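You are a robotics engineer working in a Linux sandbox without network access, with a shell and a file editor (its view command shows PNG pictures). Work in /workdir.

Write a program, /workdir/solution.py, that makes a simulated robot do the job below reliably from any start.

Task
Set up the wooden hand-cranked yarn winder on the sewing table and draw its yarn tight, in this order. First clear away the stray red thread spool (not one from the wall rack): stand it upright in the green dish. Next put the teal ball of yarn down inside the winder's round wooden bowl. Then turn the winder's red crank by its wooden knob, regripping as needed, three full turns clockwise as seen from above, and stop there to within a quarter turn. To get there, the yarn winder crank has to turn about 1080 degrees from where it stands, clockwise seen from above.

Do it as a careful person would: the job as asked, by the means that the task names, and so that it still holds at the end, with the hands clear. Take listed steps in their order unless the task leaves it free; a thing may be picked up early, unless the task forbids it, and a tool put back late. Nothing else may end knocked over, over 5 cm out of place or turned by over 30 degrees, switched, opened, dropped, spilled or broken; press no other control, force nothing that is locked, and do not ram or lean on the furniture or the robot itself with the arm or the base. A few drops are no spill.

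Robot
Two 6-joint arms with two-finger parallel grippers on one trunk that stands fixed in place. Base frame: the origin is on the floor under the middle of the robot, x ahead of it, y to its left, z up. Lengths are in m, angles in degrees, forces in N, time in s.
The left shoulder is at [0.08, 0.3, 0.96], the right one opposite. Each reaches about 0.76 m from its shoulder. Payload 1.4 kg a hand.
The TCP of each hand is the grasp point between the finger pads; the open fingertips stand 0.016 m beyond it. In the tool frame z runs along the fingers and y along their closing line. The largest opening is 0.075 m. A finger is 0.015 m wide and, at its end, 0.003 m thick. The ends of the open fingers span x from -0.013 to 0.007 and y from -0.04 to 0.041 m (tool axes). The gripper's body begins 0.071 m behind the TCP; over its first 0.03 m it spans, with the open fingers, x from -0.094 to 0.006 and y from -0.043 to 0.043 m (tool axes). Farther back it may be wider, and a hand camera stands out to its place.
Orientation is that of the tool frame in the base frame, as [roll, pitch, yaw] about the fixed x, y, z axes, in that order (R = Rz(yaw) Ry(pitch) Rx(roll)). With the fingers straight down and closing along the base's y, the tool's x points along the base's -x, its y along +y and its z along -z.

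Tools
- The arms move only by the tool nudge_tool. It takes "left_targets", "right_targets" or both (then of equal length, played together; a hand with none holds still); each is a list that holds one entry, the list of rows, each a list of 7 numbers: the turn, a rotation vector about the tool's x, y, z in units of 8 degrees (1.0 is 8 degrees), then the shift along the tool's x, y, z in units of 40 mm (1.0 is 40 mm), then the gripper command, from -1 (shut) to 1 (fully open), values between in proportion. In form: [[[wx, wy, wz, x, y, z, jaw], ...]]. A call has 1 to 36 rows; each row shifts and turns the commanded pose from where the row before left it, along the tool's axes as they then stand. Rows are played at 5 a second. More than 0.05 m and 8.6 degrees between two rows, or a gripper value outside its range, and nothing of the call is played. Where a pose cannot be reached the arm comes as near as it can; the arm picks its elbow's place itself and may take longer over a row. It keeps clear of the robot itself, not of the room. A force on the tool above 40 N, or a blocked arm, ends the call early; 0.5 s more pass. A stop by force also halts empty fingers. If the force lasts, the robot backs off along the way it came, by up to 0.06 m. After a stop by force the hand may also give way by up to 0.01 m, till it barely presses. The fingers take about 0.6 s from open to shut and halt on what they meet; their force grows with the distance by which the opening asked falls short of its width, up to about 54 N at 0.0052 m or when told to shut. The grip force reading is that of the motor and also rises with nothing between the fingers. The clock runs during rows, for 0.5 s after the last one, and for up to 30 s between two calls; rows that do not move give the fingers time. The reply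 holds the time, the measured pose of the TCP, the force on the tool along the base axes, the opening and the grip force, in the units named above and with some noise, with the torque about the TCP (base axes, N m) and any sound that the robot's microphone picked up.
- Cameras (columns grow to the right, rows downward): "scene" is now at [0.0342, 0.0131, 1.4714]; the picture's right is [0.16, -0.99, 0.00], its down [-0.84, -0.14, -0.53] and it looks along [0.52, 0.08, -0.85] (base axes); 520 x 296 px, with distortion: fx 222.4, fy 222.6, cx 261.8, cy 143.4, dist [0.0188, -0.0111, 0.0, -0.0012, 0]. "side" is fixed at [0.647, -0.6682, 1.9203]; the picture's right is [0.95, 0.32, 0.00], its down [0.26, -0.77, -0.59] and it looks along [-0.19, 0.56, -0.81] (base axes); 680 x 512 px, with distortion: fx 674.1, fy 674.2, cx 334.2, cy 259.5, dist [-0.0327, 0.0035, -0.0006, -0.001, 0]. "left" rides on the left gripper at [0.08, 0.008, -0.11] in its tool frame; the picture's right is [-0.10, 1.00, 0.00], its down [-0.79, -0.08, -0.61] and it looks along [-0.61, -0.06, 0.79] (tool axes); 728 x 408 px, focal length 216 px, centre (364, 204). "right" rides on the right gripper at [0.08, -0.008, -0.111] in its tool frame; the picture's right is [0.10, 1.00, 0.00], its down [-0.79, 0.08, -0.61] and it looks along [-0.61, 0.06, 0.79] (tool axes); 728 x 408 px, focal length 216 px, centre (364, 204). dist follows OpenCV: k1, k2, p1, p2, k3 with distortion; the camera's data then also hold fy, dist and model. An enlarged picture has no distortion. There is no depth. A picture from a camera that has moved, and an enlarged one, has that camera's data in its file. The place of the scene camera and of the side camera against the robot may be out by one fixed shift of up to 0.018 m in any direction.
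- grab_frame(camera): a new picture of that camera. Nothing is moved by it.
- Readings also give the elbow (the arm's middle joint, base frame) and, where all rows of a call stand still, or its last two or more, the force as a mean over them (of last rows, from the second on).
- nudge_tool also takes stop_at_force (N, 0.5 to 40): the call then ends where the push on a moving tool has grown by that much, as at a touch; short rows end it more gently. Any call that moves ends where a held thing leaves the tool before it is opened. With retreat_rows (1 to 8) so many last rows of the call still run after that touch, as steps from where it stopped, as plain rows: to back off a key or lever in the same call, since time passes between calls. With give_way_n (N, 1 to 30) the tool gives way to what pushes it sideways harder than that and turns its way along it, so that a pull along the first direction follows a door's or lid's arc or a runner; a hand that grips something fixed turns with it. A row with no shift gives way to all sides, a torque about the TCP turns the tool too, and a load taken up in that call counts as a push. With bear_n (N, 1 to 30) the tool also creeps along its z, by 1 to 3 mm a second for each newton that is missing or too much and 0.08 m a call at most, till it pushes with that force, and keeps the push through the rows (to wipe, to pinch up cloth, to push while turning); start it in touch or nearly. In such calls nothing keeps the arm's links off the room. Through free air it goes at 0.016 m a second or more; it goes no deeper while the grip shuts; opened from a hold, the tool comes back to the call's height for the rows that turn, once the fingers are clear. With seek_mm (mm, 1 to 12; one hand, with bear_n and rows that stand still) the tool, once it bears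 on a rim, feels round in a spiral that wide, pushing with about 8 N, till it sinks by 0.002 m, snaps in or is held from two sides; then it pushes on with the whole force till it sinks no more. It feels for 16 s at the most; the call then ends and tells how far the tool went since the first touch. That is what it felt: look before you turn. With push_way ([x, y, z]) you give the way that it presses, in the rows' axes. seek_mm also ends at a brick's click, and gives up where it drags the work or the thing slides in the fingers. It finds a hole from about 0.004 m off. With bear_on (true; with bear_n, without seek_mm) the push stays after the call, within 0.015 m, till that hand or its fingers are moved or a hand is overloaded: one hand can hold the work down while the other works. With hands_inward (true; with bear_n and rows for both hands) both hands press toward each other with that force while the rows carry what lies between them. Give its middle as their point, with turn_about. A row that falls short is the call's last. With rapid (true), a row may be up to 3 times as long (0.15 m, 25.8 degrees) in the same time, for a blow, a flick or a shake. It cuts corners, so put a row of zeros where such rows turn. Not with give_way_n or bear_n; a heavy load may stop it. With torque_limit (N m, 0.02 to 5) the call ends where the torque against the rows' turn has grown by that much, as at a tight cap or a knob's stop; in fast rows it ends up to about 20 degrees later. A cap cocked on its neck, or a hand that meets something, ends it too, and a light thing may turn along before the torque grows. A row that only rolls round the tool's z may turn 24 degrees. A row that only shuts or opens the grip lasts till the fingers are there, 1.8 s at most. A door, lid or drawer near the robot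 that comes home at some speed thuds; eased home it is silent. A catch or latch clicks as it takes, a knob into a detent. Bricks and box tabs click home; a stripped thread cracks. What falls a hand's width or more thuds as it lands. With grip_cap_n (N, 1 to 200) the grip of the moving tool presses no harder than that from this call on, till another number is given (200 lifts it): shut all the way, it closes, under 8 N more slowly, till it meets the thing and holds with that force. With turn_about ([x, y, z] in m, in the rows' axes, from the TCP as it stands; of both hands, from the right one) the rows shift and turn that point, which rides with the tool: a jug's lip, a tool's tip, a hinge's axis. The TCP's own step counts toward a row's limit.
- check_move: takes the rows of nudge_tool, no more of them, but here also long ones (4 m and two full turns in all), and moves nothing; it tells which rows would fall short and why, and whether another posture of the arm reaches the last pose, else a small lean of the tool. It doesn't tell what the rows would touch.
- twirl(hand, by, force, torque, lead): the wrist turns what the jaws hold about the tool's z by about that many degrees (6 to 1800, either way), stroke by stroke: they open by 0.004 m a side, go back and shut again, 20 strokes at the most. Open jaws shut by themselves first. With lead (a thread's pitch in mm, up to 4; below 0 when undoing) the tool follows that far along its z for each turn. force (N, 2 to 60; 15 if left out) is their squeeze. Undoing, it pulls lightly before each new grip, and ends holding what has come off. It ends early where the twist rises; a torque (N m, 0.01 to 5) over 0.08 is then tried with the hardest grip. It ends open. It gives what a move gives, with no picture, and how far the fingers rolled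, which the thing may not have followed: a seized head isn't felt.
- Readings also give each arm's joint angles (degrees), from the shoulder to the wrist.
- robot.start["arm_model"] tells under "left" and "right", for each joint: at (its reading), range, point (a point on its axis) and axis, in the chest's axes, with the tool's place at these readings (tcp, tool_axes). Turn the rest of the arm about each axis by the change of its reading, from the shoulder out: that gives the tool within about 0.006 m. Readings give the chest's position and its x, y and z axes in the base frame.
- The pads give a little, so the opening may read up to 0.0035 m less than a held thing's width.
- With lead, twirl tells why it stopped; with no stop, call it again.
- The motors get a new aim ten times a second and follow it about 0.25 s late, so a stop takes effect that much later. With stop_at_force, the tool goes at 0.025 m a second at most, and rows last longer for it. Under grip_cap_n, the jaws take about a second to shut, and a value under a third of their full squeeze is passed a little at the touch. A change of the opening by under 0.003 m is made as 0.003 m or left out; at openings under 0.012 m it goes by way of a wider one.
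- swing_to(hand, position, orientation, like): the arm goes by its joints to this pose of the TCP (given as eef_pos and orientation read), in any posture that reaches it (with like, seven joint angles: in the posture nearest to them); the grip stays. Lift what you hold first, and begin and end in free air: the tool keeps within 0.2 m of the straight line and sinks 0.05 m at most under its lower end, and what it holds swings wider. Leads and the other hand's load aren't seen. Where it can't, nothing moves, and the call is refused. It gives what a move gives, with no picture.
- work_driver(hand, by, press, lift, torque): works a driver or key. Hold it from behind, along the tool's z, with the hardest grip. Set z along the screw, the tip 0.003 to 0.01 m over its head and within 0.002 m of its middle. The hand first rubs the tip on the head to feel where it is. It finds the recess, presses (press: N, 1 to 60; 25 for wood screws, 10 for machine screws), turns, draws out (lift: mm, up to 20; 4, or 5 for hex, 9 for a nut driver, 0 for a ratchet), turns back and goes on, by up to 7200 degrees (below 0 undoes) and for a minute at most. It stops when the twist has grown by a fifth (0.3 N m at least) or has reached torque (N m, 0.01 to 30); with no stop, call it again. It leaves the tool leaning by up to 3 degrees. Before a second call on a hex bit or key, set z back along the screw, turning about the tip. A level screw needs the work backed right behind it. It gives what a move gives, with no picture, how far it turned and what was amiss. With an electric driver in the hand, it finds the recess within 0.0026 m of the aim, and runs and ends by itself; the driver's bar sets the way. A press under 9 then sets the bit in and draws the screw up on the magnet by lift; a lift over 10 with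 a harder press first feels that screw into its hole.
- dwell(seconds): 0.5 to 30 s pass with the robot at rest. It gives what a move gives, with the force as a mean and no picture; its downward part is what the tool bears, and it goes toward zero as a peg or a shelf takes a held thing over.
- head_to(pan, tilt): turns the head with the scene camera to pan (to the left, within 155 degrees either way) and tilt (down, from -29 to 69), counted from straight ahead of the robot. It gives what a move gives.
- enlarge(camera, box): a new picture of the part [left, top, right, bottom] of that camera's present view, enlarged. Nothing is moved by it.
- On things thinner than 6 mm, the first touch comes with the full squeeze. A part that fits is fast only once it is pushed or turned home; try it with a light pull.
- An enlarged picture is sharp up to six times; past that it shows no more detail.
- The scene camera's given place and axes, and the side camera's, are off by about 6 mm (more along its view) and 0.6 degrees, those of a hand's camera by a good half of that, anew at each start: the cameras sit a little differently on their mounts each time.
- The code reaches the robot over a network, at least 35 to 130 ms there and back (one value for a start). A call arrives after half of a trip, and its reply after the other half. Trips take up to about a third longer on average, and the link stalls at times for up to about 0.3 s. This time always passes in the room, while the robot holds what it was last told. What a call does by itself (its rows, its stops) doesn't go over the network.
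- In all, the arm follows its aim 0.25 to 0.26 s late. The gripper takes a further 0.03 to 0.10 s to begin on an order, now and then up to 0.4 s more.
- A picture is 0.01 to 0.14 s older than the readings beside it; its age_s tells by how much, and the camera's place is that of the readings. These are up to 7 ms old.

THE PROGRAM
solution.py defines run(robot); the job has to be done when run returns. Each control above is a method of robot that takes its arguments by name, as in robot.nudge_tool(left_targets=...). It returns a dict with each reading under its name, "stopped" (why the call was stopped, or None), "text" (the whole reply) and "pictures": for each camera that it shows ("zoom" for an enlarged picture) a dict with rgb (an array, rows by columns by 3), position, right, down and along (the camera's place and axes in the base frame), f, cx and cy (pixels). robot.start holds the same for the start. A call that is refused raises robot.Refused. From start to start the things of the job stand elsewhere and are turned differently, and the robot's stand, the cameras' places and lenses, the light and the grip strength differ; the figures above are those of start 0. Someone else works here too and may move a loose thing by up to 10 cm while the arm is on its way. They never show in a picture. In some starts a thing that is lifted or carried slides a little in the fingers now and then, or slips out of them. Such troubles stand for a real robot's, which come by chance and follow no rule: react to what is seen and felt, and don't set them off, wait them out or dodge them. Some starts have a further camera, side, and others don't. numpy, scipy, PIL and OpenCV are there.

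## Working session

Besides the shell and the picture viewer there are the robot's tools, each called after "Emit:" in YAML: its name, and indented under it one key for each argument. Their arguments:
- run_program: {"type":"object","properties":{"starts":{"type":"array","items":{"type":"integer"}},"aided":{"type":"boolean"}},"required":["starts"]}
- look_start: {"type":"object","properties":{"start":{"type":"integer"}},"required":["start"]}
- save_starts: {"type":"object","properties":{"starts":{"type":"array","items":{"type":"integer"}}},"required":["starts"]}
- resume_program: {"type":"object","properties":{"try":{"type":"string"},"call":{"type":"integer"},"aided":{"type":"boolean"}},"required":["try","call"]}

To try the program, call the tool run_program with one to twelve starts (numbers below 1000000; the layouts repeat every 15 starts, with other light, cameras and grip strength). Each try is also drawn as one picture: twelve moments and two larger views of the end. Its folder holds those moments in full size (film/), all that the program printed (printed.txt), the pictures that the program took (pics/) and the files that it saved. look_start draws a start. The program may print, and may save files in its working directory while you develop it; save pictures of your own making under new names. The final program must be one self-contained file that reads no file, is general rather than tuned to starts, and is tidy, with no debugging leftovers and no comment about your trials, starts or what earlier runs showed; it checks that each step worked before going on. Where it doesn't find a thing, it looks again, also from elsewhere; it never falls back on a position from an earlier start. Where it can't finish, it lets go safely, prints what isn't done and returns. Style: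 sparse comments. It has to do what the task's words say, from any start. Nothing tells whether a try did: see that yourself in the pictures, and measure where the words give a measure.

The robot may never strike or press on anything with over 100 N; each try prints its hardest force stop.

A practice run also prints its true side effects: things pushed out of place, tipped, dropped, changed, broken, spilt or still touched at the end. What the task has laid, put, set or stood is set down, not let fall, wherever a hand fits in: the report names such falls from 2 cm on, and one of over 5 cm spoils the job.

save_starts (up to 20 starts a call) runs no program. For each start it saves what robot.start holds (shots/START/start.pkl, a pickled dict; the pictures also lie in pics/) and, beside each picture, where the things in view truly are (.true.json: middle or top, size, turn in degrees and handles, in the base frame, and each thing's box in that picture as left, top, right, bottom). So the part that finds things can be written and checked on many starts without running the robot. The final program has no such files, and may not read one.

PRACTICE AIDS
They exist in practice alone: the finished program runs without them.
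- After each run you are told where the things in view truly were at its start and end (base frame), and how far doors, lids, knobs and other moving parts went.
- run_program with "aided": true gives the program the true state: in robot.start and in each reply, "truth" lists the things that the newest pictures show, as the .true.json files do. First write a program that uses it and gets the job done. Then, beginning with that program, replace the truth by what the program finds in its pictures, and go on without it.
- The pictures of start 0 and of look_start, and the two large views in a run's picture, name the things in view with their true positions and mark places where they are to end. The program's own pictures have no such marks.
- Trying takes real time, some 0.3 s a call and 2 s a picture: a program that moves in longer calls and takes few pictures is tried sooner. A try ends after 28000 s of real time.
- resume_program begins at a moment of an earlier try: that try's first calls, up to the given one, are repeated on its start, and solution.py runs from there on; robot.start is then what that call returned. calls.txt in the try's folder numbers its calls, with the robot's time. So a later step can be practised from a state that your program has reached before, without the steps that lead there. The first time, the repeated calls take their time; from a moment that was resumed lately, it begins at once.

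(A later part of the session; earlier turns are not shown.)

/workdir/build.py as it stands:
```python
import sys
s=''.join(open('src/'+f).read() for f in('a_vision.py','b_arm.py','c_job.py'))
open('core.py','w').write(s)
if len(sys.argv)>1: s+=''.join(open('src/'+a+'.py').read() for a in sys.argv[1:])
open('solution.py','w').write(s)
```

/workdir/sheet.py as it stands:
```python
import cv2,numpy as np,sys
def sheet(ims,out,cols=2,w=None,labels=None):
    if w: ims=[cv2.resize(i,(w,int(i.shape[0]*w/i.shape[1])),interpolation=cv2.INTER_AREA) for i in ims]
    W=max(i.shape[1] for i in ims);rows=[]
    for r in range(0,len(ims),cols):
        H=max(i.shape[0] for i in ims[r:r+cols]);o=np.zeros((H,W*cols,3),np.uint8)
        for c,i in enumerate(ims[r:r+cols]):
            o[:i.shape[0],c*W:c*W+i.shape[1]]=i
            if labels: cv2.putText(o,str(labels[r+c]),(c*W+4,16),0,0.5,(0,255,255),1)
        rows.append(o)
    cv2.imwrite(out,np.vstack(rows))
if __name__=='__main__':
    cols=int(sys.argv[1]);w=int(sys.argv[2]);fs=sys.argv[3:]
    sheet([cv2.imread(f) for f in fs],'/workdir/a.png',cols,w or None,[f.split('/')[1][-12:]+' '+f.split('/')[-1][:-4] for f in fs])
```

```bash
cd /workdir && cat src/a_vision.py; cat runs/017_start108/printed.txt; cat runs/017_start108/calls.txt | cut -c1-220 | sed -n 20,90p
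```

```text
"""Set up the yarn winder: spool into the dish, ball into the bowl, three turns of the crank."""
from collections import namedtuple
from contextlib import suppress
from itertools import product

import cv2
import numpy as np
from scipy.ndimage import map_coordinates
from scipy.optimize import least_squares
from scipy.spatial.transform import Rotation

norm = np.linalg.norm
UP = np.array([0.0, 0.0, 1.0])

# Sizes in metres; heights are above the table top.
TABLE = 0.78
BOARD, PLATTER, DISC_TOP, KNOB_MIDDLE = 0.018, 0.036, 0.040, 0.075
DISH_FLOOR, DISH_RIM, DISH_RADIUS = 0.004, 0.029, 0.058
SPOOL_HALF, SPOOL_RADIUS = 0.023, 0.0155
BALL_HALF, BALL_RADIUS = 0.0285, 0.034
CRANK_RADIUS, DISC_TO_PLATTER, DISC_TO_BOWL = 0.038, 0.09, 0.21
WORK_MIDDLE = np.array([0.47, 0.07, TABLE])
CRANK_TURN = 1080.0


def unit(v):
    return v / norm(v)


def level(v):
    return v * [1.0, 1.0, 0.0]


def heading(degrees):
    return np.array([np.cos(np.radians(degrees)), np.sin(np.radians(degrees)), 0.0])


def bearing(v):
    return np.degrees(np.arctan2(v[1], v[0]))


def wrap(degrees):
    return (degrees + 180.0) % 360.0 - 180.0


def angle(a, b):
    return np.degrees(np.arctan2(norm(np.cross(a, b)), a @ b))


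def swing(a, b):
    """The smallest rotation that takes direction a to direction b."""
    axis = np.cross(a, b)
    return Rotation.from_rotvec(axis / (norm(axis) + 1e-12) * angle(a, b), degrees=True).as_matrix()


# ---------------------------------------------------------------- pictures and outlines

class View:
    """An undistorted picture with its camera."""

    def __init__(self, picture, shift=0.0):
        self.rgb = picture["rgb"].astype(np.float32)
        self.eye = np.array(picture["position"]) + shift
        self.axes = np.array([picture[k] for k in ("right", "down", "along")])
        self.f = picture["f"]
        self.centre = np.array([picture["cx"], picture["cy"]]) - 0.5
        self.size = np.array(self.rgb.shape[1::-1])

    def project(self, points):
        q = (points - self.eye) @ self.axes.T
        return self.centre + self.f * q[..., :2] / np.maximum(q[..., 2:], 1e-3)

    def at_height(self, pixel, z):
        ray = np.append((pixel - self.centre) / self.f, 1.0) @ self.axes
        return self.eye + ray * (z - self.eye[2]) / min(ray[2], -1e-6)

    def pixel_size(self, point):
        return max((point - self.eye) @ self.axes[2], 1e-3) / self.f

    def shade(self, weights):
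        """A mix of the log colours; with weights that sum to zero it ignores brightness."""
        return np.log(cv2.GaussianBlur(self.rgb, (0, 0), 1.0) + 8) @ np.array(weights, np.float32)


def sample(image, pixels):
    return map_coordinates(image, [pixels[..., 1], pixels[..., 0]], order=1, cval=np.nan)


class Hull:
    """The convex outline of some points in a picture."""

    def __init__(self, view, points):
        pixels = view.project(points)
        order = cv2.convexHull(pixels.astype(np.float32), returnPoints=False).ravel()
        self.points, self.pixels = points[order], pixels[order]
        edges = np.roll(self.pixels, -1, 0) - self.pixels
        self.lengths = norm(edges, axis=1) + 1e-9
        self.normals = edges[:, ::-1] * [1, -1] / self.lengths[:, None]

    def covers(self, pixels):
        return (pixels @ self.normals.T - (self.pixels * self.normals).sum(1)).max(1) < 0

    def samples(self, count=64):
        ends = np.cumsum(self.lengths)
        s = (np.arange(count) + 0.5) * ends[-1] / count
        i = np.searchsorted(ends, s)
        t = ((ends[i] - s) / self.lengths[i])[:, None]
        return t * self.points[i] + (1 - t) * np.roll(self.points, -1, 0)[i], self.normals[i]


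def outline(view, parts, holes):
    """Points and outward picture normals on the border of the parts less the holes."""
    parts, holes = [Hull(view, p) for p in parts], [Hull(view, p) for p in holes]
    points, normals = [], []
    for hull in parts + holes:
        p, n = hull.samples()
        pixels = view.project(p)
        keep = np.ones(len(p), bool)
        if hull in holes:
            keep, n = np.any([h.covers(pixels) for h in parts], 0), -n
        for other in holes if hull in holes else parts + holes:
            if other is not hull:
                keep &= ~other.covers(pixels)
        points.append(p[keep])
        normals.append(n[keep])
    return np.vstack(points), np.vstack(normals)


def lathe(centre, axis, *profile):
    a = np.linspace(0, 2 * np.pi, 40, endpoint=False)
    rings = np.vstack([np.c_[r * np.cos(a), r * np.sin(a), np.full_like(a, z)] for r, z in profile])
    return centre + rings @ swing(UP, axis).T


def spool_form(view, centre, axis):
    end = axis if (view.eye - centre) @ axis > 0 else -axis
    end = end if end[2] > -0.9 else axis
    thread = lathe(centre, end, (0.0115, -0.019), (0.0143, -0.0155), (0.0143, 0.0155), (0.0115, 0.019))
    return [thread], [lathe(centre, end, (SPOOL_RADIUS, 0.0190), (SPOOL_RADIUS, SPOOL_HALF))]


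def ball_form(view, centre, axis):
    rings = [(BALL_RADIUS * np.cos(a), BALL_HALF * np.sin(a)) for a in np.linspace(-1.5, 1.5, 15)]
    return [lathe(centre, axis, *rings)], []


def dish_form(view, centre, axis):
    return [lathe(centre, axis, (DISH_RADIUS, DISH_RIM - DISH_FLOOR))], []


def disc_form(view, centre, axis):
    return [lathe(centre, axis, (0.052, 0.0), (0.052, -0.009))], []


def bowl_form(view, centre, axis):
    floor, mouth = (lathe(centre, axis, (0.0458, z)) for z in (0.0, 0.0295))
    bare = np.vstack([a[Hull(view, b).covers(view.project(a))] for a, b in ((floor, mouth), (mouth, floor))])
    return [lathe(centre, axis, (0.0512, 0.0), (0.0512, 0.0295))], [bare] if len(bare) > 8 else []


def knob_form(view, centre, axis):
    stem = lathe(centre, axis, (0.0063, -0.035), (0.0063, -0.01))
    bulb = lathe(centre, axis, (0.0063, -0.023), (0.0109, -0.010), (0.0109, 0.0115), (0.006, 0.0185))
    return [stem, bulb], []


# weights and contrast give the shade in which a thing stands out from what lies round it; sure is the share
# of its outline that has to show; hue is its log red/green and log green/blue less those of the table top.
Shape = namedtuple("Shape", "name form weights contrast radius sure hue", defaults=[0.6, None])
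SPOOL = Shape("spool", spool_form, (1, -2, 1), 0.45, 0.028, 0.56, (0.73, -0.35))
BALL = Shape("ball", ball_form, (-1, 1, 0), 0.35, 0.035, 0.55, (-0.74, -0.27))
DISH = Shape("dish", dish_form, (-1, 1, 0), 0.15, 0.062, 0.6, (-0.31, -0.17))
DISC = Shape("crank", disc_form, (1, -2, 1), 0.25, 0.055, 0.6, (0.71, -0.13))
BOWL = Shape("bowl", bowl_form, (-1, 1.3, 0), 0.25, 0.060, 0.45)
KNOB = Shape("knob", knob_form, (-0.3, 1.3, -1), 0.20, 0.035, 0.5)
FINGER = np.array([[4, 38, 14.5], [4, 39.3, 14.5], [-11, 37.5, 10], [-20, 37.5, 0], [-38, 37.5, -30],
                   [7, 44.3, -15]]) / 1000

Fit = namedtuple("Fit", "centre axis support")


def edges(view, shade, pixels, normals, reach):
    """Where along each normal the shade falls most steeply, and by how much it falls there."""
    steps = np.arange(-reach - 2, reach + 2.1, 0.5)
    line = sample(shade, pixels[:, None] + steps[:, None] * normals[:, None])
    steps = steps[4:-4]
    slope = np.nan_to_num(line[:, :-8] - line[:, 8:]) * (1 - 0.4 * (steps / reach) ** 2)
    found = pixels + steps[slope.argmax(1)][:, None] * normals
    across = found[:, None] + np.linspace(-3.5, 3.5, 15)[:, None] * normals[:, None]
    fall = np.nan_to_num(sample(shade, across[:, 0]) - sample(shade, across[:, -1]))
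    # Blur mixes the plain colours, so the edge lies where they are mixed half and half.
    colour = np.nan_to_num(np.stack([sample(view.rgb[..., c], across) for c in range(3)], -1))
    inner, outer = colour[:, :2].mean(1, keepdims=True), colour[:, -2:].mean(1, keepdims=True)
    share = ((colour - outer) * (inner - outer)).sum(2) / (((inner - outer) ** 2).sum(2) + 1e-6)
    return found + (7.5 * np.clip(share, 0, 1).mean(1) - 3.75)[:, None] * normals, fall


def agreement(shape, shade, pixels, normals, probe):
    fall = sample(shade, pixels - probe * normals) - sample(shade, pixels + probe * normals)
    return np.clip(np.nan_to_num(fall) / shape.contrast, -0.5, 1).mean(-1)


def fit(view, shape, centre, axis=UP, search=0.02, keep_height=False, lean=0.0):
    """Fit a thing's outline near centre; lean is how far (degrees) its axis is likely to be off."""
    shade = view.shade(shape.weights)
    points, normals = outline(view, *shape.form(view, centre, axis))
    step = max(min(shape.radius / 14, search / 4), 1.5 * view.pixel_size(centre))
    probe = max(2.0, 0.8 * step / view.pixel_size(centre))
    grid = np.arange(-(search // step), search // step + 1) * step
    if keep_height:
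        ways, depths = np.eye(3), [0.0]
    else:
        ways, depths = np.vstack([view.axes[:2], unit(centre - view.eye)]), np.linspace(-search, search, 7)
    shifts = np.array([(a, b, c) for a in grid for b in grid for c in depths]) @ ways
    score = agreement(shape, shade, view.project(points + shifts[:, None]), normals, probe)
    guess, given = centre, axis
    score -= 0.04 * (norm(shifts, axis=1) / search) ** 2 + (shifts[:, 2] / 0.08) ** 2
    centre = centre + shifts[np.argmax(score)]

    for reach in (2.5 * probe, 1.5 * probe, 4.0, 3.0):
        points, normals = outline(view, *shape.form(view, centre, axis))
        found, fall = edges(view, shade, view.project(points), normals, reach)
        clear = fall > 0.5 * shape.contrast

        def moved(x):
            return centre + x[:3] / 1000, Rotation.from_rotvec(x[3:], degrees=True).as_matrix()

        def misfit(x):
            place, turn = moved(x)
            off = ((view.project(place + (points - centre) @ turn.T) - found) * normals).sum(1)[clear]
            scale = 0.4 * reach
            return np.r_[scale * np.arctan(off / scale), np.cross(turn @ axis, given) * 115 / max(lean, 0.02),
                         x[3:] @ axis * 100, (place - guess) / [search, search, 1e-5 if keep_height else search]]

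        centre, turn = moved(least_squares(misfit, np.zeros(6), max_nfev=12).x)
        axis = turn @ axis

    points, normals = outline(view, *shape.form(view, centre, axis))
    pixels = view.project(points)
    found, fall = edges(view, shade, pixels, normals, 4.0)
    near = norm(found - pixels, axis=1) < max(2.0, 0.045 * shape.radius / view.pixel_size(centre))
    return Fit(centre, axis, np.sum(near & (fall > 0.5 * shape.contrast)) / max(len(near), 1))


def squeezed_ball(way, share):
    """The ball squeezed to a share of its width along way."""
    strain = np.eye(3) - max(1 - share, 0.0) * np.outer(way, way)
    return BALL._replace(form=lambda view, centre, axis: ([centre + ball_form(view, 0.0, axis)[0][0] @ strain], []))


def best_place(view, shape, places, axis=UP):
    """The index of the place where the shape's outline suits the picture best."""
    shade, scores = view.shade(shape.weights), []
    for place in places:
        points, normals = outline(view, *shape.form(view, place, axis))
        probe = max(2.0, 0.003 / view.pixel_size(place))
        scores.append(agreement(shape, shade, view.project(points), normals, probe))
    return int(np.argmax(scores))


def patches(view, shape):
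    """Pixels at the middles of patches with about the shape's hue and size, the likeliest first."""
    hue = np.dstack([view.shade((1, -1, 0)), view.shade((0, 1, -1))])
    grid = np.array([(x, y, TABLE) for x in np.linspace(0.28, 0.55, 20) for y in np.linspace(-0.15, 0.35, 30)])
    hue -= [np.nanmedian(sample(hue[..., c], view.project(grid))) for c in (0, 1)]
    hue /= np.maximum(norm(hue, axis=2, keepdims=True) / norm(shape.hue), 1)
    like = np.exp(-((hue - shape.hue) ** 2).sum(2) / (0.4 * norm(shape.hue)) ** 2)
    size = shape.radius / view.pixel_size(WORK_MIDDLE)
    like = cv2.GaussianBlur(like, (0, 0), 0.35 * size)
    around = [np.roll(like, (1.5 * size * heading(a)[:2]).astype(int), (0, 1)) for a in range(0, 360, 30)]
    score = like - np.sort(around, axis=0)[-3]
    peak = (score > 0.03) & (score == cv2.dilate(score, np.ones((int(2 * size), int(2 * size)))))
    return np.argwhere(peak)[np.argsort(-score[peak]), ::-1]


class Camera:
    def __init__(self, robot, name):
        self.robot, self.name = robot, name
        self.frame = View(robot.start["pictures"][name])
        self.shift = np.zeros(3)

    def zoom(self, centre, radius):
        """A new picture that shows everything within radius of centre."""
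        size = self.frame.size
        half = size * np.clip(radius / self.frame.pixel_size(centre) / size[1], 1 / 12, 1 / 2)
        middle = np.clip(self.frame.project(centre), half, size - half)
        box = [int(round(edge)) for edge in (*(middle - half), *(middle + half))]
        return View(self.robot.enlarge(camera=self.name, box=box)["pictures"]["zoom"], self.shift)
Trouble: the right arm stopped: stopped in row 7 (right hand): the held thing left the tool; the commanded pose is now the measured one
Trouble: the right arm stopped: out of reach
Trouble: the right arm stopped: out of reach
Trouble: the right arm stopped: out of reach
Trouble: the right arm stopped: out of reach
Trouble: the right arm stopped: out of reach
Trouble: the right arm stopped: out of reach
Done.
20 20.9 s nudge_tool
21 21.0 s enlarge
22 22.3 s nudge_tool
23 22.4 s enlarge
24 23.3 s nudge_tool
25 24.1 s nudge_tool
26 25.0 s nudge_tool
27 28.0 s nudge_tool
28 29.4 s nudge_tool
29 30.9 s nudge_tool
30 31.0 s enlarge
31 33.6 s nudge_tool
32 35.1 s nudge_tool
33 36.9 s nudge_tool
34 43.2 s nudge_tool
35 43.3 s enlarge
36 43.5 s enlarge
37 43.7 s enlarge
38 43.9 s enlarge
39 44.0 s enlarge
40 54.3 s nudge_tool
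41 54.4 s enlarge
42 56.0 s nudge_tool
43 56.8 s nudge_tool
44 56.9 s enlarge
45 58.2 s nudge_tool
46 59.0 s nudge_tool
47 59.9 s nudge_tool
48 60.0 s enlarge
49 61.2 s nudge_tool
50 62.1 s nudge_tool
51 63.0 s nudge_tool
52 65.8 s nudge_tool
53 67.3 s nudge_tool
54 68.7 s nudge_tool
55 68.8 s enlarge
56 71.3 s nudge_tool
57 72.8 s nudge_tool
58 74.9 s nudge_tool
59 76.3 s nudge_tool
60 78.2 s nudge_tool
61 79.6 s nudge_tool
62 81.9 s nudge_tool
63 83.3 s nudge_tool
64 85.4 s nudge_tool
65 86.8 s nudge_tool
66 88.9 s nudge_tool
67 90.4 s nudge_tool
68 99.0 s nudge_tool
69 103.2 s nudge_tool
70 103.4 s enlarge
71 104.9 s nudge_tool
72 105.7 s nudge_tool
73 106.7 s nudge_tool
74 107.6 s nudge_tool
75 108.4 s nudge_tool
76 109.2 s nudge_tool
77 110.8 s nudge_tool
78 113.1 s nudge_tool
79 117.7 s nudge_tool
80 117.8 s enlarge
81 118.0 s enlarge
82 118.2 s enlarge
83 118.4 s enlarge
84 118.6 s enlarge
85 124.7 s nudge_tool
86 124.8 s enlarge
87 126.8 s nudge_tool
88 127.7 s nudge_tool
89 127.8 s enlarge
90 129.1 s nudge_tool
```

```bash
cd /workdir && cat t_cover.py; cat kin.py; cat src/dev.py; cat src/dev_drop.py; cat t_plan.py; ls runs | tail -20; ls runs/017_start108 runs/017_start108/*/ | head -80
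```

```text
from t_plan import *
import sys
rng=np.random.default_rng(int(sys.argv[1]));N=int(sys.argv[2]);res=[]
def walk(arm,path):
    bad=[]
    K=kin.Kin(j.robot.start['arm_model'][arm.side],j.robot.start['chest position']);q=None
    for p in path:
        q,e=K.ik(p.point,p.axes,q)
        if e>2e-3: bad.append(round(e*1000))
    return bad
for n in range(N):
    i=int(rng.integers(15));j=mk(i);S=j.scene;T=S.things
    a,b=T[SPOOL].centre,T[DISH].centre;del T[SPOOL]
    while True:
        c=a+(b-a)*rng.uniform(0,1.05)+np.r_[rng.normal(0,.05,2),0];ax=heading(rng.uniform(0,180))
        ends=[c+s*ax*.02 for s in(-1,0,1)];fl=[S.floor(e) for e in ends]
        P=np.array(S.obstacles());d=lambda e,P:norm(P[:,:2]-e[:2],axis=1)-P[:,2]
        hi=P[P[:,3]>fl[1]+.003]
        if len(set(fl))==1 and all((abs(d(e,hi))>.015).all() for e in ends) and (d(c,hi)>0).sum()>=len(hi)-(abs(fl[1]-.784)<1e-4) and c[0]>a[0]-.37: break
    c[2]=fl[1]+SPOOL_RADIUS;T[SPOOL]=Fit(c,ax,1);o=f"{i} {c} {bearing(ax):.0f} fl{fl[1]:.3f}:";t0=time.time();ok=0
    for k in range(4):
        try: arm,g=j.plan_grasp(SPOOL,DISH)
        except Trouble as e: o+=' NOPLAN';break
        path=[];arm.play=lambda p:path.extend(p);arm.aim=arm.parking;arm.load=None
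        arm.travel(g.back(STANDOFF),S.obstacles());path+=[g];th=T.pop(SPOOL);h=th.axis@g.axes
        cost,r=Releases(S,arm,SPOOL,[T[DISH].centre]).best(h);fin=cost<np.inf
        if not fin: cost,r=Releases(S,arm,SPOOL,S.free_spots(),True).best(h)
        arm.aim=g.moved(.045*UP);arm.at=arm.aim.point;arm.axes=g.axes;arm.take(SPOOL,th._replace(centre=th.centre+.045*UP))
        arm.travel(r.moved(HOVER*UP-.02*heading(arm.facing(r.point))),S.obstacles());path+=[r]
        arm.aim=r.back(.085);arm.load=None;arm.travel(arm.parking,S.obstacles())
        ax=r.axes@h;up=abs(ax[2])>.7
        o+=f" [{arm.side[0]} {'ends' if abs(h[1])>.7 else 'side'} {g.azimuth-arm.facing(g.point):.0f}/{g.tilt} -> {r.azimuth-arm.facing(r.point):.0f}/{r.tilt} {'DISH' if fin else 'up' if up else 'lie'} c{cost:.1f} {walk(arm,path) or ''}]"
        if fin: ok=k+1;break
        T[SPOOL]=Fit(level(r.point)+(TABLE+(SPOOL_HALF if up else SPOOL_RADIUS))*UP,UP if up else unit(level(ax)),1)
    res.append(ok);print(o,f"{time.time()-t0:.0f}s",flush=True)
print(np.bincount(res))
import numpy as np
from scipy.spatial.transform import Rotation as Rot
J=[0,1,3,4,5,6]
class Kin:
    def __init__(s,model,chest):
        s.at=np.radians(np.array(model['at']))[J]; s.rng=np.radians(np.array(model['range']))[J]
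        s.pt=np.array(model['point'])[J]+np.array(chest); ax=np.array(model['axis'])[J]; s.ax=ax/np.linalg.norm(ax,axis=1)[:,None]
        s.tcp=np.array(model['tcp'])+np.array(chest); s.R0=Rot.from_matrix(np.array(model['tool_axes']).T).as_matrix()
    def fk(s,q):
        R=np.eye(3);t=np.zeros(3);P=[];A=[]
        for i in range(6):
            P.append(R@s.pt[i]+t);A.append(R@s.ax[i])
            Ri=Rot.from_rotvec(s.ax[i]*(q[i]-s.at[i])).as_matrix()
            t=t+R@(s.pt[i]-Ri@s.pt[i]);R=R@Ri
        return R@s.tcp+t,R@s.R0,np.array(P),np.array(A)
    def ik(s,p,R,q=None):
        q=s.at.copy() if q is None else q.copy()
        for it in range(100):
            pp,RR,P,A=s.fk(q)
            e=np.r_[p-pp,0.2*Rot.from_matrix(R@RR.T).as_rotvec()]
            if np.linalg.norm(e)<1e-4: break
            Jm=np.vstack([np.cross(A,pp-P).T,0.2*A.T])
            dq=Jm.T@np.linalg.solve(Jm@Jm.T+1e-4*np.eye(6),e)
            dq*=min(1,0.3/np.abs(dq).max())
            q=np.clip(q+dq,s.rng[:,0],s.rng[:,1])
        return q,np.linalg.norm(e)
def tool(az,tilt):
    az,tilt=np.radians([az,tilt]); h=np.array([np.cos(az),np.sin(az),0]); up=np.array([0,0,1.])
    z=h*np.sin(tilt)-up*np.cos(tilt); y=np.cross(up,h); return np.c_[np.cross(y,z),y,z]
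if __name__=='__main__':
    import pickle
    s=pickle.load(open('shots/0/start.pkl','rb'))
    K={h:Kin(s['arm_model'][h],s['chest position']) for h in('left','right')}
    for name,p in [('spool',(0.63,-0.06,.845)),('spool',(0.63,-0.01,.845)),('spool',(0.63,.04,.845)),('spool',(0.68,.04,.845)),('spool',(0.68,-.06,.845)),
        ('bowl',(0.63,0.055,.835)),('bowl',(0.63,0.155,.835)),('bowl',(0.68,0.055,.835)),('bowl',(0.68,0.155,.835)),
        ('knob',(0.668,-0.155,.855)),('knob',(0.668,-0.055,.855)),('knob',(0.718,-0.155,.855)),('knob',(0.716,-0.042,.855)),
        ('dish',(0.453,.235,.817)),('dish',(0.288,.231,.817)),('dish',(0.301,.146,.817))]:
        out=[]
        for h in K:
            b=K[h].pt[0]; az=np.degrees(np.arctan2(p[1]-b[1],p[0]-b[0]))
            ok=[]
            for t in range(0,91,5):
                q,e=K[h].ik(np.array(p),tool(az,t))
                if e<1e-3: ok.append((t,round(np.degrees(q[2]))))
            out.append((h,ok[:3],ok[-1:]))
        print(name,p,out)


# ---- DEV TAIL
import pickle as _pk, traceback as _tb
np.set_printoptions(precision=4, suppress=True, linewidth=200)
_LOG = []; _N = dict(pic=0, call=0, truth=None)
_fit = fit
_OUT = []; _print = print
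def print(*a):
    _OUT.append(' '.join(str(x) for x in a))
    if _OUT[-1].startswith(('Trouble', 'Done', 'Not done', 'Traceback')): _print(_N['call'], _OUT[-1][-600:])
def _tr(name):
    T = _N['truth'] or []
    key = {'spool': 'thread spool', 'ball': 'leftover yarn', 'dish': 'button dish', 'crank': 'yarn winder crank', 'bowl': 'yarn bowl'}.get(name)
    return [(t.get('centre', t.get('top')), t.get('tilt', t.get('now'))) for t in T if t['name'] == key and t.get('centre', [0, 0])[1] < 0.4]
def fit(view, shape, centre, axis=UP, search=0.02, keep_height=False, lean=0.0):
    r = _fit(view, shape, centre, axis, search, keep_height, lean)
    pts = outline(view, *shape.form(view, r.centre, r.axis))[0]
    _LOG.append(dict(pic=view.no, shape=shape.name, guess=centre, gaxis=axis, search=search, keep=keep_height, lean=lean, centre=r.centre, axis=r.axis, support=r.support, eye=view.eye, px=view.project(pts), truth=_N['truth']))
    if not (keep_height and axis is not UP and r.support < 0.5):
        print(f"  fit#{view.no} {shape.name} s={r.support:.2f} c={r.centre} d={np.round((r.centre-centre)*1000,1)} ax={np.round(r.axis,2)}", _tr(shape.name) or '')
    return r
_vi = View.__init__
def _vinit(s, *a, **k):
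    _vi(s, *a, **k); s.no = _N['pic']
View.__init__ = _vinit
_nc = Scene.note_crank
def _note(s, d):
    _nc(s, d); print(f"  crank {s.crank_angle:.0f}")
Scene.note_crank = _note
_pg = Job.plan_grasp
def _plan(s, *a):
    r = _pg(s, *a); print('PLAN', r[0].side, r[1]); return r
Job.plan_grasp = _plan
_pl = Arm.play
def _play(s, poses, **k):
    try: _pl(s, poses, **k)
    finally: print(f"{_N['call']} t={_N['t']} {s.side[0]} n={len(poses)} at={s.at} off={np.round((s.at-s.aim.point)*1000,1)} az={s.aim.azimuth:.0f} ti={s.aim.tilt:.0f} rot={np.degrees(Rotation.from_matrix(s.axes@s.aim_axes.T).magnitude()):.1f} gap={s.gap} F={_N['r'][s.side+'_ft_force']}", _N['extra'] or '')
Arm.play = _play
class _Proxy:
    def __init__(s, r): s.r = r; s.start = r.start; s.Refused = r.Refused
    def __getattr__(s, n):
        def f(**k):
            r = getattr(s.r, n)(**k); _N['call'] += 1
            if r.get('pictures'):
                _N['pic'] += 1; t = r.get('truth'); _N['truth'] = t['things'] if isinstance(t, dict) else t
            if n == 'nudge_tool':
                _N['t'] = r['t']; _N['r'] = r
                _N['extra'] = [l for l in r['text'].split('\n') if not l.startswith(('left_', 'right_', 'chest', 'head', 't:')) and 'allow a turn' not in l]
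            return r
        return f
_run = run
def run(robot):
    try: _main(_Proxy(robot))
    except Exception: print(_tb.format_exc())
    finally: _pk.dump(_LOG, open('log.pkl', 'wb')); open('out.txt', 'w').write('\n'.join(_OUT) + '\n')
def _main(robot): _run(robot)

CRANK_TURN = 0.0
_DROP = dict(spool=1, ball=1)
_tv = Arm.travel
def _travel(s, goal, obstacles):
    if s.load and _DROP[s.load.name] > 0:
        _DROP[s.load.name] -= 1
        f = _RNG.uniform(0.0, 1.0); play = s.play
        def cut(poses):
            k = max(2, int(f * len(poses))); del s.play
            s.play(poses[:k]); s.opening = 0.06 if s.load is SPOOL else 0.075; s.play(poses[k:k + 3] + [poses[min(k + 2, len(poses) - 1)]]); s.set_jaws(0.0)
            raise Trouble(f"DROPPED at {f:.2f}")
        s.play = cut
    _tv(s, goal, obstacles)
Arm.travel = _travel
def _main(robot):
    global _RNG
    _RNG = np.random.default_rng(int(robot.start['pictures']['scene']['rgb'].sum()))
    _run(robot)
import pickle,json,glob,time
from core import *
import kin
np.set_printoptions(precision=3,suppress=True,linewidth=200)
class R: pass
def mk(i):
    r=R();r.start=pickle.load(open(f'shots/{i}/start.pkl','rb'));j=Job(r)
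    th={}
    for f in sorted(glob.glob(f'shots/{i}/pics/*.true.json')):
        for t in json.load(open(f))['things']:
            if t['name']=='thread spool' and t['centre'][1]>.35: continue
            th.setdefault(t['name'],t)
    F=lambda c,z=None:Fit(np.array([c[0],c[1],z or c[2]]),UP,1)
    j.scene.things={DISC:F(th['yarn winder crank']['pivot'],.82),BOWL:F(th['yarn bowl']['top']),DISH:F(th['button dish']['centre'],.784),BALL:F(th['leftover yarn']['centre']),SPOOL:F(th['thread spool']['centre'])}
    j.scene.crank_angle=180.;j.crank_goal=-900.
    return j
if __name__=='__main__':
  for i in range(15):
    j=mk(i);T=dict(j.scene.things);o=[]
    v=View(j.robot.start['pictures']['scene'])
    for sh in(DISC,DISH,BALL,SPOOL):
        ps=[v.at_height(p,T[sh].centre[2]) for p in patches(v,sh)];ps=[p for p in ps if within_work(p)]
        o.append([k for k,p in enumerate(ps) if np.linalg.norm(p-T[sh].centre)<.04])
    print(i,end=' ')
    for sh,ho in((SPOOL,DISH),(BALL,BOWL)):
        t=time.time();arm,g=j.plan_grasp(sh,ho);c,r=j.choose_release(j.plan_release(arm,sh,T[ho].centre),sh,g.tilt)
        K=kin.Kin(j.robot.start['arm_model'][arm.side],j.robot.start['chest position'])
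        ok=all(K.ik(p.point,p.axes)[1]<1e-3 for p in(g,r,g.back(.11)))
        print('|',arm.side,'az %.0f tilt %d e%.2f r%.3f -> az %.0f tilt %d e%.2f r%.3f'%(g.azimuth-arm.facing(g.point),g.tilt,arm.ease(g),gaps(g,j.scene.obstacles(g.point)).min(),r.azimuth-arm.facing(r.point),r.tilt,arm.ease(r),gaps(r,j.scene.obstacles(r.point)).min()),ok,'%.1fs'%(time.time()-t),end='')
        j.scene.things[sh]=Fit(T[ho].centre+.025*UP,UP,1)
    print()
    if i in(0,1,2,12,14):
        o=[]
        while j.scene.crank_angle>-900+8:
            a,p,s=j.plan_stroke(j.arms if not o else [a],T[DISC].centre,knob_at(T[DISC].centre,j.scene.crank_angle));o.append((a.side[0],p.tilt,int(s)));j.scene.crank_angle-=s
        print('   ',len(o),o[:7])
  print([a.ease(a.parking) for a in j.arms],j.arms[0].parking)
013_start22
013_start25
013_start27
014_start22
014_start27
015_start14
015_start19
015_start20
015_start27
016_start1
016_start12
016_start2
017_start105
017_start106
017_start107
017_start108
017_start109
017_start110
017_start111
017_start112
runs/017_start108:
calls.txt
film
film.png
pics
printed.txt
solution.py

runs/017_start108/film/:
00_0s.png
01_20s.png
02_43s.png
03_71s.png
04_99s.png
05_118s.png
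06_153s.png
07_182s.png
08_226s.png
09_279s.png
10_328s.png
11_394s.png

runs/017_start108/pics/:
000_left.json
000_left.png
000_right.json
000_right.png
000_scene.json
000_scene.png
000_side.json
000_side.png
005_scene.json
005_scene.png
006_zoom.json
006_zoom.png
007_zoom.json
007_zoom.png
008_zoom.json
008_zoom.png
009_zoom.json
009_zoom.png
010_zoom.json
010_zoom.png
011_zoom.json
011_zoom.png
012_zoom.json
012_zoom.png
015_zoom.json
015_zoom.png
016_zoom.json
016_zoom.png
020_zoom.json
020_zoom.png
024_zoom.json
024_zoom.png
026_zoom.json
026_zoom.png
034_zoom.json
034_zoom.png
041_zoom.json
041_zoom.png
042_zoom.json
042_zoom.png
043_zoom.json
043_zoom.png
044_zoom.json
044_zoom.png
045_zoom.json
045_zoom.png
048_zoom.json
048_zoom.png
051_zoom.json
051_zoom.png
056_zoom.json
056_zoom.png
064_zoom.json
064_zoom.png
084_zoom.json
084_zoom.png
097_zoom.json
```

```bash
cd /workdir && python3 build.py dev && tail -5 solution.py
```

```text
def run(robot):
    try: _main(_Proxy(robot))
    except Exception: print(_tb.format_exc())
    finally: _pk.dump(_LOG, open('log.pkl', 'wb')); open('out.txt', 'w').write('\n'.join(_OUT) + '\n')
def _main(robot): _run(robot)
```

Emit:
resume_program:
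  try: "017_start108"
  call: 34
  aided: true

```text
start 108: the program ran to its end; ended at 43 s after 0 calls; force stops 0; side effects: work spool tipped; work spool was dropped, not set down; thread spool was let fall 7 cm into its place; picture: runs/018_start108/film.png
truly, at the start (base frame, m): thread spool middle [0.63, -0.01, 0.839], turned 90.0 degrees; button dish middle [0.312, 0.161, 0.795], turned -5.0 degrees; leftover yarn middle [0.473, 0.006, 0.809], turned -37.0 degrees; yarn bowl top [0.63, 0.105, 0.798], turned -90.0 degrees; yarn winder crank middle [0.625, -0.105, 0.82], turned to 90.0 degrees (shut 0.0, open 360.0); label maker print key middle [0.558, 0.316, 0.822], slid to -0.0 (shut 0.0, open 0.002); label maker word key middle [0.558, 0.35, 0.822], slid to -0.0 (shut 0.0, open 0.002); label maker power key middle [0.558, 0.384, 0.822], slid to -0.0 (shut 0.0, open 0.002); label maker middle [0.61, 0.35, 0.8], turned -90.0 degrees; tape cover middle [0.653, 0.35, 0.822], turned to -0.0 degrees (shut 0.0, open 100.0); winder spindle middle [0.612, 0.525, 0.823], turned to 0.0 degrees (shut 0.0, open 360.0); bobbin winder start key middle [0.575, 0.584, 0.822], slid to -0.0 (shut 0.0, open 0.002); bobbin winder middle [0.6, 0.57, 0.806], turned -90.0 degrees; notions drawer middle [0.442, 0.03, 0.633], slid to 0.0 (shut 0.0, open 0.368); yarn winder platter middle [0.63, -0.015, 0.813], turned to 270.0 degrees (shut 0.0, open 360.0); thread spool middle [0.737, 0.492, 0.803], turned -64.0 degrees
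truly, at the end (base frame, m): thread spool middle [0.394, 0.087, 0.795], turned 73.0 degrees; button dish middle [0.312, 0.161, 0.795], turned -5.0 degrees; leftover yarn middle [0.473, 0.006, 0.809], turned -37.0 degrees; yarn bowl top [0.63, 0.105, 0.798], turned -90.0 degrees; yarn winder crank middle [0.625, -0.105, 0.82], turned to 90.0 degrees (shut 0.0, open 360.0); label maker power key middle [0.558, 0.384, 0.822], slid to -0.0 (shut 0.0, open 0.002); label maker word key middle [0.558, 0.35, 0.822], slid to -0.0 (shut 0.0, open 0.002); bobbin winder start key middle [0.575, 0.584, 0.822], slid to -0.0 (shut 0.0, open 0.002); label maker print key middle [0.558, 0.316, 0.822], slid to -0.0 (shut 0.0, open 0.002); winder spindle middle [0.612, 0.525, 0.823], turned to 0.0 degrees (shut 0.0, open 360.0); bobbin winder middle [0.6, 0.57, 0.806], turned -90.0 degrees; empty bobbin middle [0.54, 0.68, 0.786], turned 90.0 degrees; label maker middle [0.61, 0.35, 0.8], turned -90.0 degrees; empty bobbin middle [0.546, 0.715, 0.786], turned 90.0 degrees; tape cover middle [0.653, 0.35, 0.822], turned to -0.0 degrees (shut 0.0, open 100.0); empty bobbin middle [0.552, 0.75, 0.786], turned 90.0 degrees
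truly, parts that move: yarn winder crank turns from 0 (shut) to 360 (open) degrees: 90 at the start, 90 to 90 on the way, 90 at the end; label maker print key slides from 0 (shut) to 2 (open) mm: -0 at the start, -0 to -0 on the way, -0 at the end; label maker word key slides from 0 (shut) to 2 (open) mm: -0 at the start, -0 to -0 on the way, -0 at the end; label maker power key slides from 0 (shut) to 2 (open) mm: -0 at the start, -0 to -0 on the way, -0 at the end; tape cover turns from 0 (shut) to 100 (open) degrees: -0 at the start, -0 to -0 on the way, -0 at the end; winder spindle turns from 0 (shut) to 360 (open) degrees: 0 at the start, 0 to 0 on the way, 0 at the end; bobbin winder start key slides from 0 (shut) to 2 (open) mm: -0 at the start, -0 to -0 on the way, -0 at the end; notions drawer slides from 0 (shut) to 368 (open) mm: 0 at the start, 0 to 0 on the way, 0 at the end
0 57, in _main
    def _main(robot): _run(robot)
                      ~~~~^^^^^^^
  File "solution.py", line 989, in run
    job = Job(robot)
  File "solution.py", line 754, in __init__
    self.arms = [Arm(robot, side) for side in ("left", "right")]
                 ~~~^^^^^^^^^^^^^
  File "solution.py", line 364, in __init__
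    self.camera, self.mount = Camera(robot, side), None
                              ~~~~~~^^^^^^^^^^^^^
  File "solution.py", line 279, in __init__
    self.frame = View(robot.start["pictures"][name])
                      ~~~~~~~~~~~~~~~~~~~~~~~^^^^^^
KeyError: 'left'
```

Emit:
run_program:
  starts: [108]
  aided: true

```text
start 108: the program ran to its end; ended at 271 s after 176 calls; force stops 0; side effects: none; picture: runs/019_start108/film.png
truly, at the start (base frame, m): thread spool middle [0.63, -0.01, 0.839], turned 90.0 degrees; button dish middle [0.312, 0.161, 0.795], turned -5.0 degrees; leftover yarn middle [0.473, 0.006, 0.809], turned -37.0 degrees; yarn bowl top [0.63, 0.105, 0.798], turned -90.0 degrees; yarn winder crank middle [0.625, -0.105, 0.82], turned to 90.0 degrees (shut 0.0, open 360.0); label maker print key middle [0.558, 0.316, 0.822], slid to -0.0 (shut 0.0, open 0.002); label maker word key middle [0.558, 0.35, 0.822], slid to -0.0 (shut 0.0, open 0.002); label maker power key middle [0.558, 0.384, 0.822], slid to -0.0 (shut 0.0, open 0.002); label maker middle [0.61, 0.35, 0.8], turned -90.0 degrees; tape cover middle [0.653, 0.35, 0.822], turned to -0.0 degrees (shut 0.0, open 100.0); winder spindle middle [0.612, 0.525, 0.823], turned to 0.0 degrees (shut 0.0, open 360.0); bobbin winder start key middle [0.575, 0.584, 0.822], slid to -0.0 (shut 0.0, open 0.002); bobbin winder middle [0.6, 0.57, 0.806], turned -90.0 degrees; notions drawer middle [0.442, 0.03, 0.633], slid to 0.0 (shut 0.0, open 0.368); yarn winder platter middle [0.63, -0.015, 0.813], turned to 270.0 degrees (shut 0.0, open 360.0); thread spool middle [0.737, 0.492, 0.803], turned -64.0 degrees
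truly, at the end (base frame, m): thread spool middle [0.314, 0.165, 0.807], turned 108.0 degrees; button dish middle [0.312, 0.161, 0.795], turned -5.0 degrees; leftover yarn middle [0.629, 0.103, 0.827], turned -35.0 degrees; yarn bowl top [0.63, 0.105, 0.798], turned -90.0 degrees; yarn winder crank middle [0.625, -0.105, 0.82], turned to 1173.1 degrees (shut 0.0, open 360.0); label maker power key middle [0.558, 0.384, 0.822], slid to -0.0 (shut 0.0, open 0.002); label maker word key middle [0.558, 0.35, 0.822], slid to -0.0 (shut 0.0, open 0.002); bobbin winder start key middle [0.575, 0.584, 0.822], slid to -0.0 (shut 0.0, open 0.002); label maker print key middle [0.558, 0.316, 0.822], slid to -0.0 (shut 0.0, open 0.002); winder spindle middle [0.612, 0.525, 0.823], turned to 0.0 degrees (shut 0.0, open 360.0); bobbin winder middle [0.6, 0.57, 0.806], turned -90.0 degrees; empty bobbin middle [0.54, 0.68, 0.786], turned 90.0 degrees; label maker middle [0.61, 0.35, 0.8], turned -90.0 degrees; empty bobbin middle [0.546, 0.715, 0.786], turned 90.0 degrees; tape cover middle [0.653, 0.35, 0.822], turned to -0.0 degrees (shut 0.0, open 100.0); empty bobbin middle [0.552, 0.75, 0.786], turned 90.0 degrees
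truly, parts that move: yarn winder crank turns from 0 (shut) to 360 (open) degrees: 90 at the start, 90 to 1173.1 on the way, 1173.1 at the end; label maker print key slides from 0 (shut) to 2 (open) mm: -0 at the start, -0 to -0 on the way, -0 at the end; label maker word key slides from 0 (shut) to 2 (open) mm: -0 at the start, -0 to -0 on the way, -0 at the end; label maker power key slides from 0 (shut) to 2 (open) mm: -0 at the start, -0 to -0 on the way, -0 at the end; tape cover turns from 0 (shut) to 100 (open) degrees: -0 at the start, -0 to -0 on the way, -0 at the end; winder spindle turns from 0 (shut) to 360 (open) degrees: 0 at the start, 0 to 0 on the way, 0 at the end; bobbin winder start key slides from 0 (shut) to 2 (open) mm: -0 at the start, -0 to -0 on the way, -0 at the end; notions drawer slides from 0 (shut) to 368 (open) mm: 0 at the start, 0 to 0 on the way, 0 at the end
176 Done.
```

```bash
cd /workdir && python3 build.py && cat show.py && ls runs/017_start108/pics | grep png | head -40 | tr '\n' ' ' && python3 show.py 3 500 017_start108 44 45 48 51 56 64; cat runs/017_start108/pics/064_zoom.json
```

```text
"""python3 show.py RUN cols width pic-numbers/ranges : pictures with fitted outlines -> a.png"""
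import sys,glob,pickle,cv2,numpy as np,os
from sheet import sheet
def path(run,n): return sorted((f for f in glob.glob(f'{run}/pics/*.png') if '/000_' not in f),key=lambda f:int(f.split('/')[-1].split('_')[0]))[n-1]
def load(run,n):
    import json
    f=path(run,n);d=json.load(open(f[:-3]+'json'));d['rgb']=cv2.imread(f)[:,:,::-1].copy();return d
def pic(run,n,L=None):
    f=path(run,n);im=cv2.imread(f)
    if L is None: L=pickle.load(open(run+'/log.pkl','rb')) if os.path.exists(run+'/log.pkl') else []
    fs=[l for l in L if l['pic']==n];lab=str(n)
    for name in dict.fromkeys(l['shape'] for l in fs):
        l=max((l for l in fs if l['shape']==name),key=lambda l:l['support']);lab+=f" {name} {l['support']:.2f}"
        for p in l['px']: cv2.circle(im,(int(round(p[0])),int(round(p[1]))),1,(255,0,255),-1)
    return im,lab
def find(r): return sorted(glob.glob(f'runs/*{r}'))[-1] if not os.path.isdir(r) else r
if __name__=='__main__':
    ims=[];labs=[];cols,w=int(sys.argv[1]),int(sys.argv[2])
    for a in sys.argv[3:]:
        if not a.replace('-','').isdigit(): run=find(a);continue
        x=list(map(int,a.split('-')))
        for n in range(x[0],x[-1]+1):
            try: i,l=pic(run,n)
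            except IndexError: continue
            ims.append(i);labs.append(run.split('_')[-1][5:]+':'+l)
    sheet(ims,'a.png',cols,w,labs)
000_left.png 000_right.png 000_scene.png 000_side.png 005_scene.png 006_zoom.png 007_zoom.png 008_zoom.png 009_zoom.png 010_zoom.png 011_zoom.png 012_zoom.png 015_zoom.png 016_zoom.png 020_zoom.png 024_zoom.png 026_zoom.png 034_zoom.png 041_zoom.png 042_zoom.png 043_zoom.png 044_zoom.png 045_zoom.png 048_zoom.png 051_zoom.png 056_zoom.png 064_zoom.png 084_zoom.png 097_zoom.png 098_zoom.png 099_zoom.png 100_zoom.png 101_zoom.png 104_zoom.png 107_zoom.png 109_zoom.png 115_zoom.png 119_zoom.png 120_zoom.png 123_zoom.png {"position": [0.4254, 0.0991, 0.9796], "right": [-0.1985, -0.9786, 0.0538], "down": [-0.9273, 0.2053, 0.3128], "along": [-0.3172, 0.0121, -0.9483], "f": 540.9, "cx": 374.0, "cy": 242.8, "age_s": 0.047}
```

View /workdir/a.png

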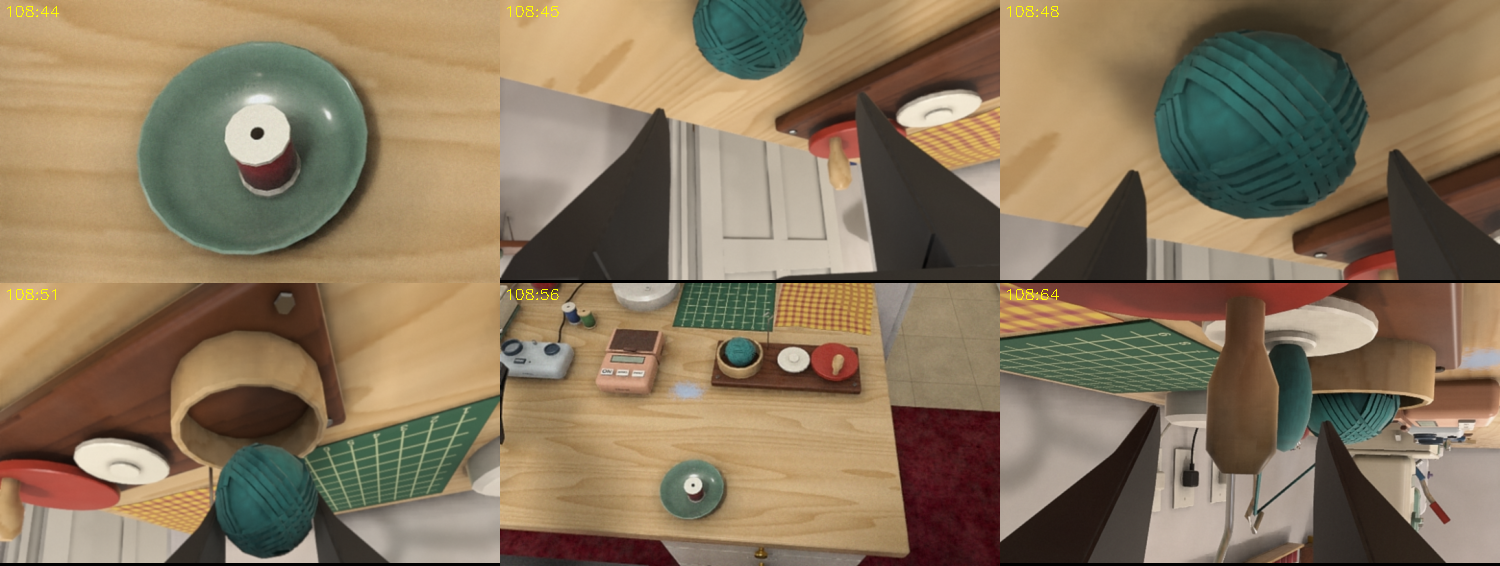

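```bash
cd /workdir && python3 show.py 4 400 017_start108 13-24; for n in 048 051 056 064 084; do cat runs/017_start108/pics/${n}_zoom.json; echo; done
```

```text
{"position": [0.3927, 0.0921, 1.0418], "right": [-0.2083, -0.9778, 0.0236], "down": [-0.9282, 0.2052, 0.3106], "along": [-0.3087, 0.0428, -0.9502], "f": 753.5, "cx": 367.5, "cy": 460.3, "age_s": 0.048}
{"position": [0.4089, 0.1095, 1.0028], "right": [-0.2015, -0.9792, 0.0219], "down": [-0.9311, 0.1985, 0.3062], "along": [-0.3042, 0.0413, -0.9518], "f": 958.3, "cx": 355.1, "cy": 425.7, "age_s": 0.04}
{"position": [0.4159, 0.1016, 0.9757], "right": [-0.2011, -0.9792, 0.0295], "down": [-0.9306, 0.2004, 0.3063], "along": [-0.3058, 0.0343, -0.9515], "f": 881.6, "cx": 376.2, "cy": 355.0, "age_s": 0.035}
{"position": [0.4254, 0.0991, 0.9796], "right": [-0.1985, -0.9786, 0.0538], "down": [-0.9273, 0.2053, 0.3128], "along": [-0.3172, 0.0121, -0.9483], "f": 540.9, "cx": 374.0, "cy": 242.8, "age_s": 0.047}
{"position": [0.3095, -0.0612, 1.0017], "right": [0.7535, 0.6573, 0.0128], "down": [0.5992, -0.6948, 0.3978], "along": [0.2703, -0.292, -0.9174], "f": 548.1, "cx": 367.8, "cy": 237.0, "age_s": 0.052}
```

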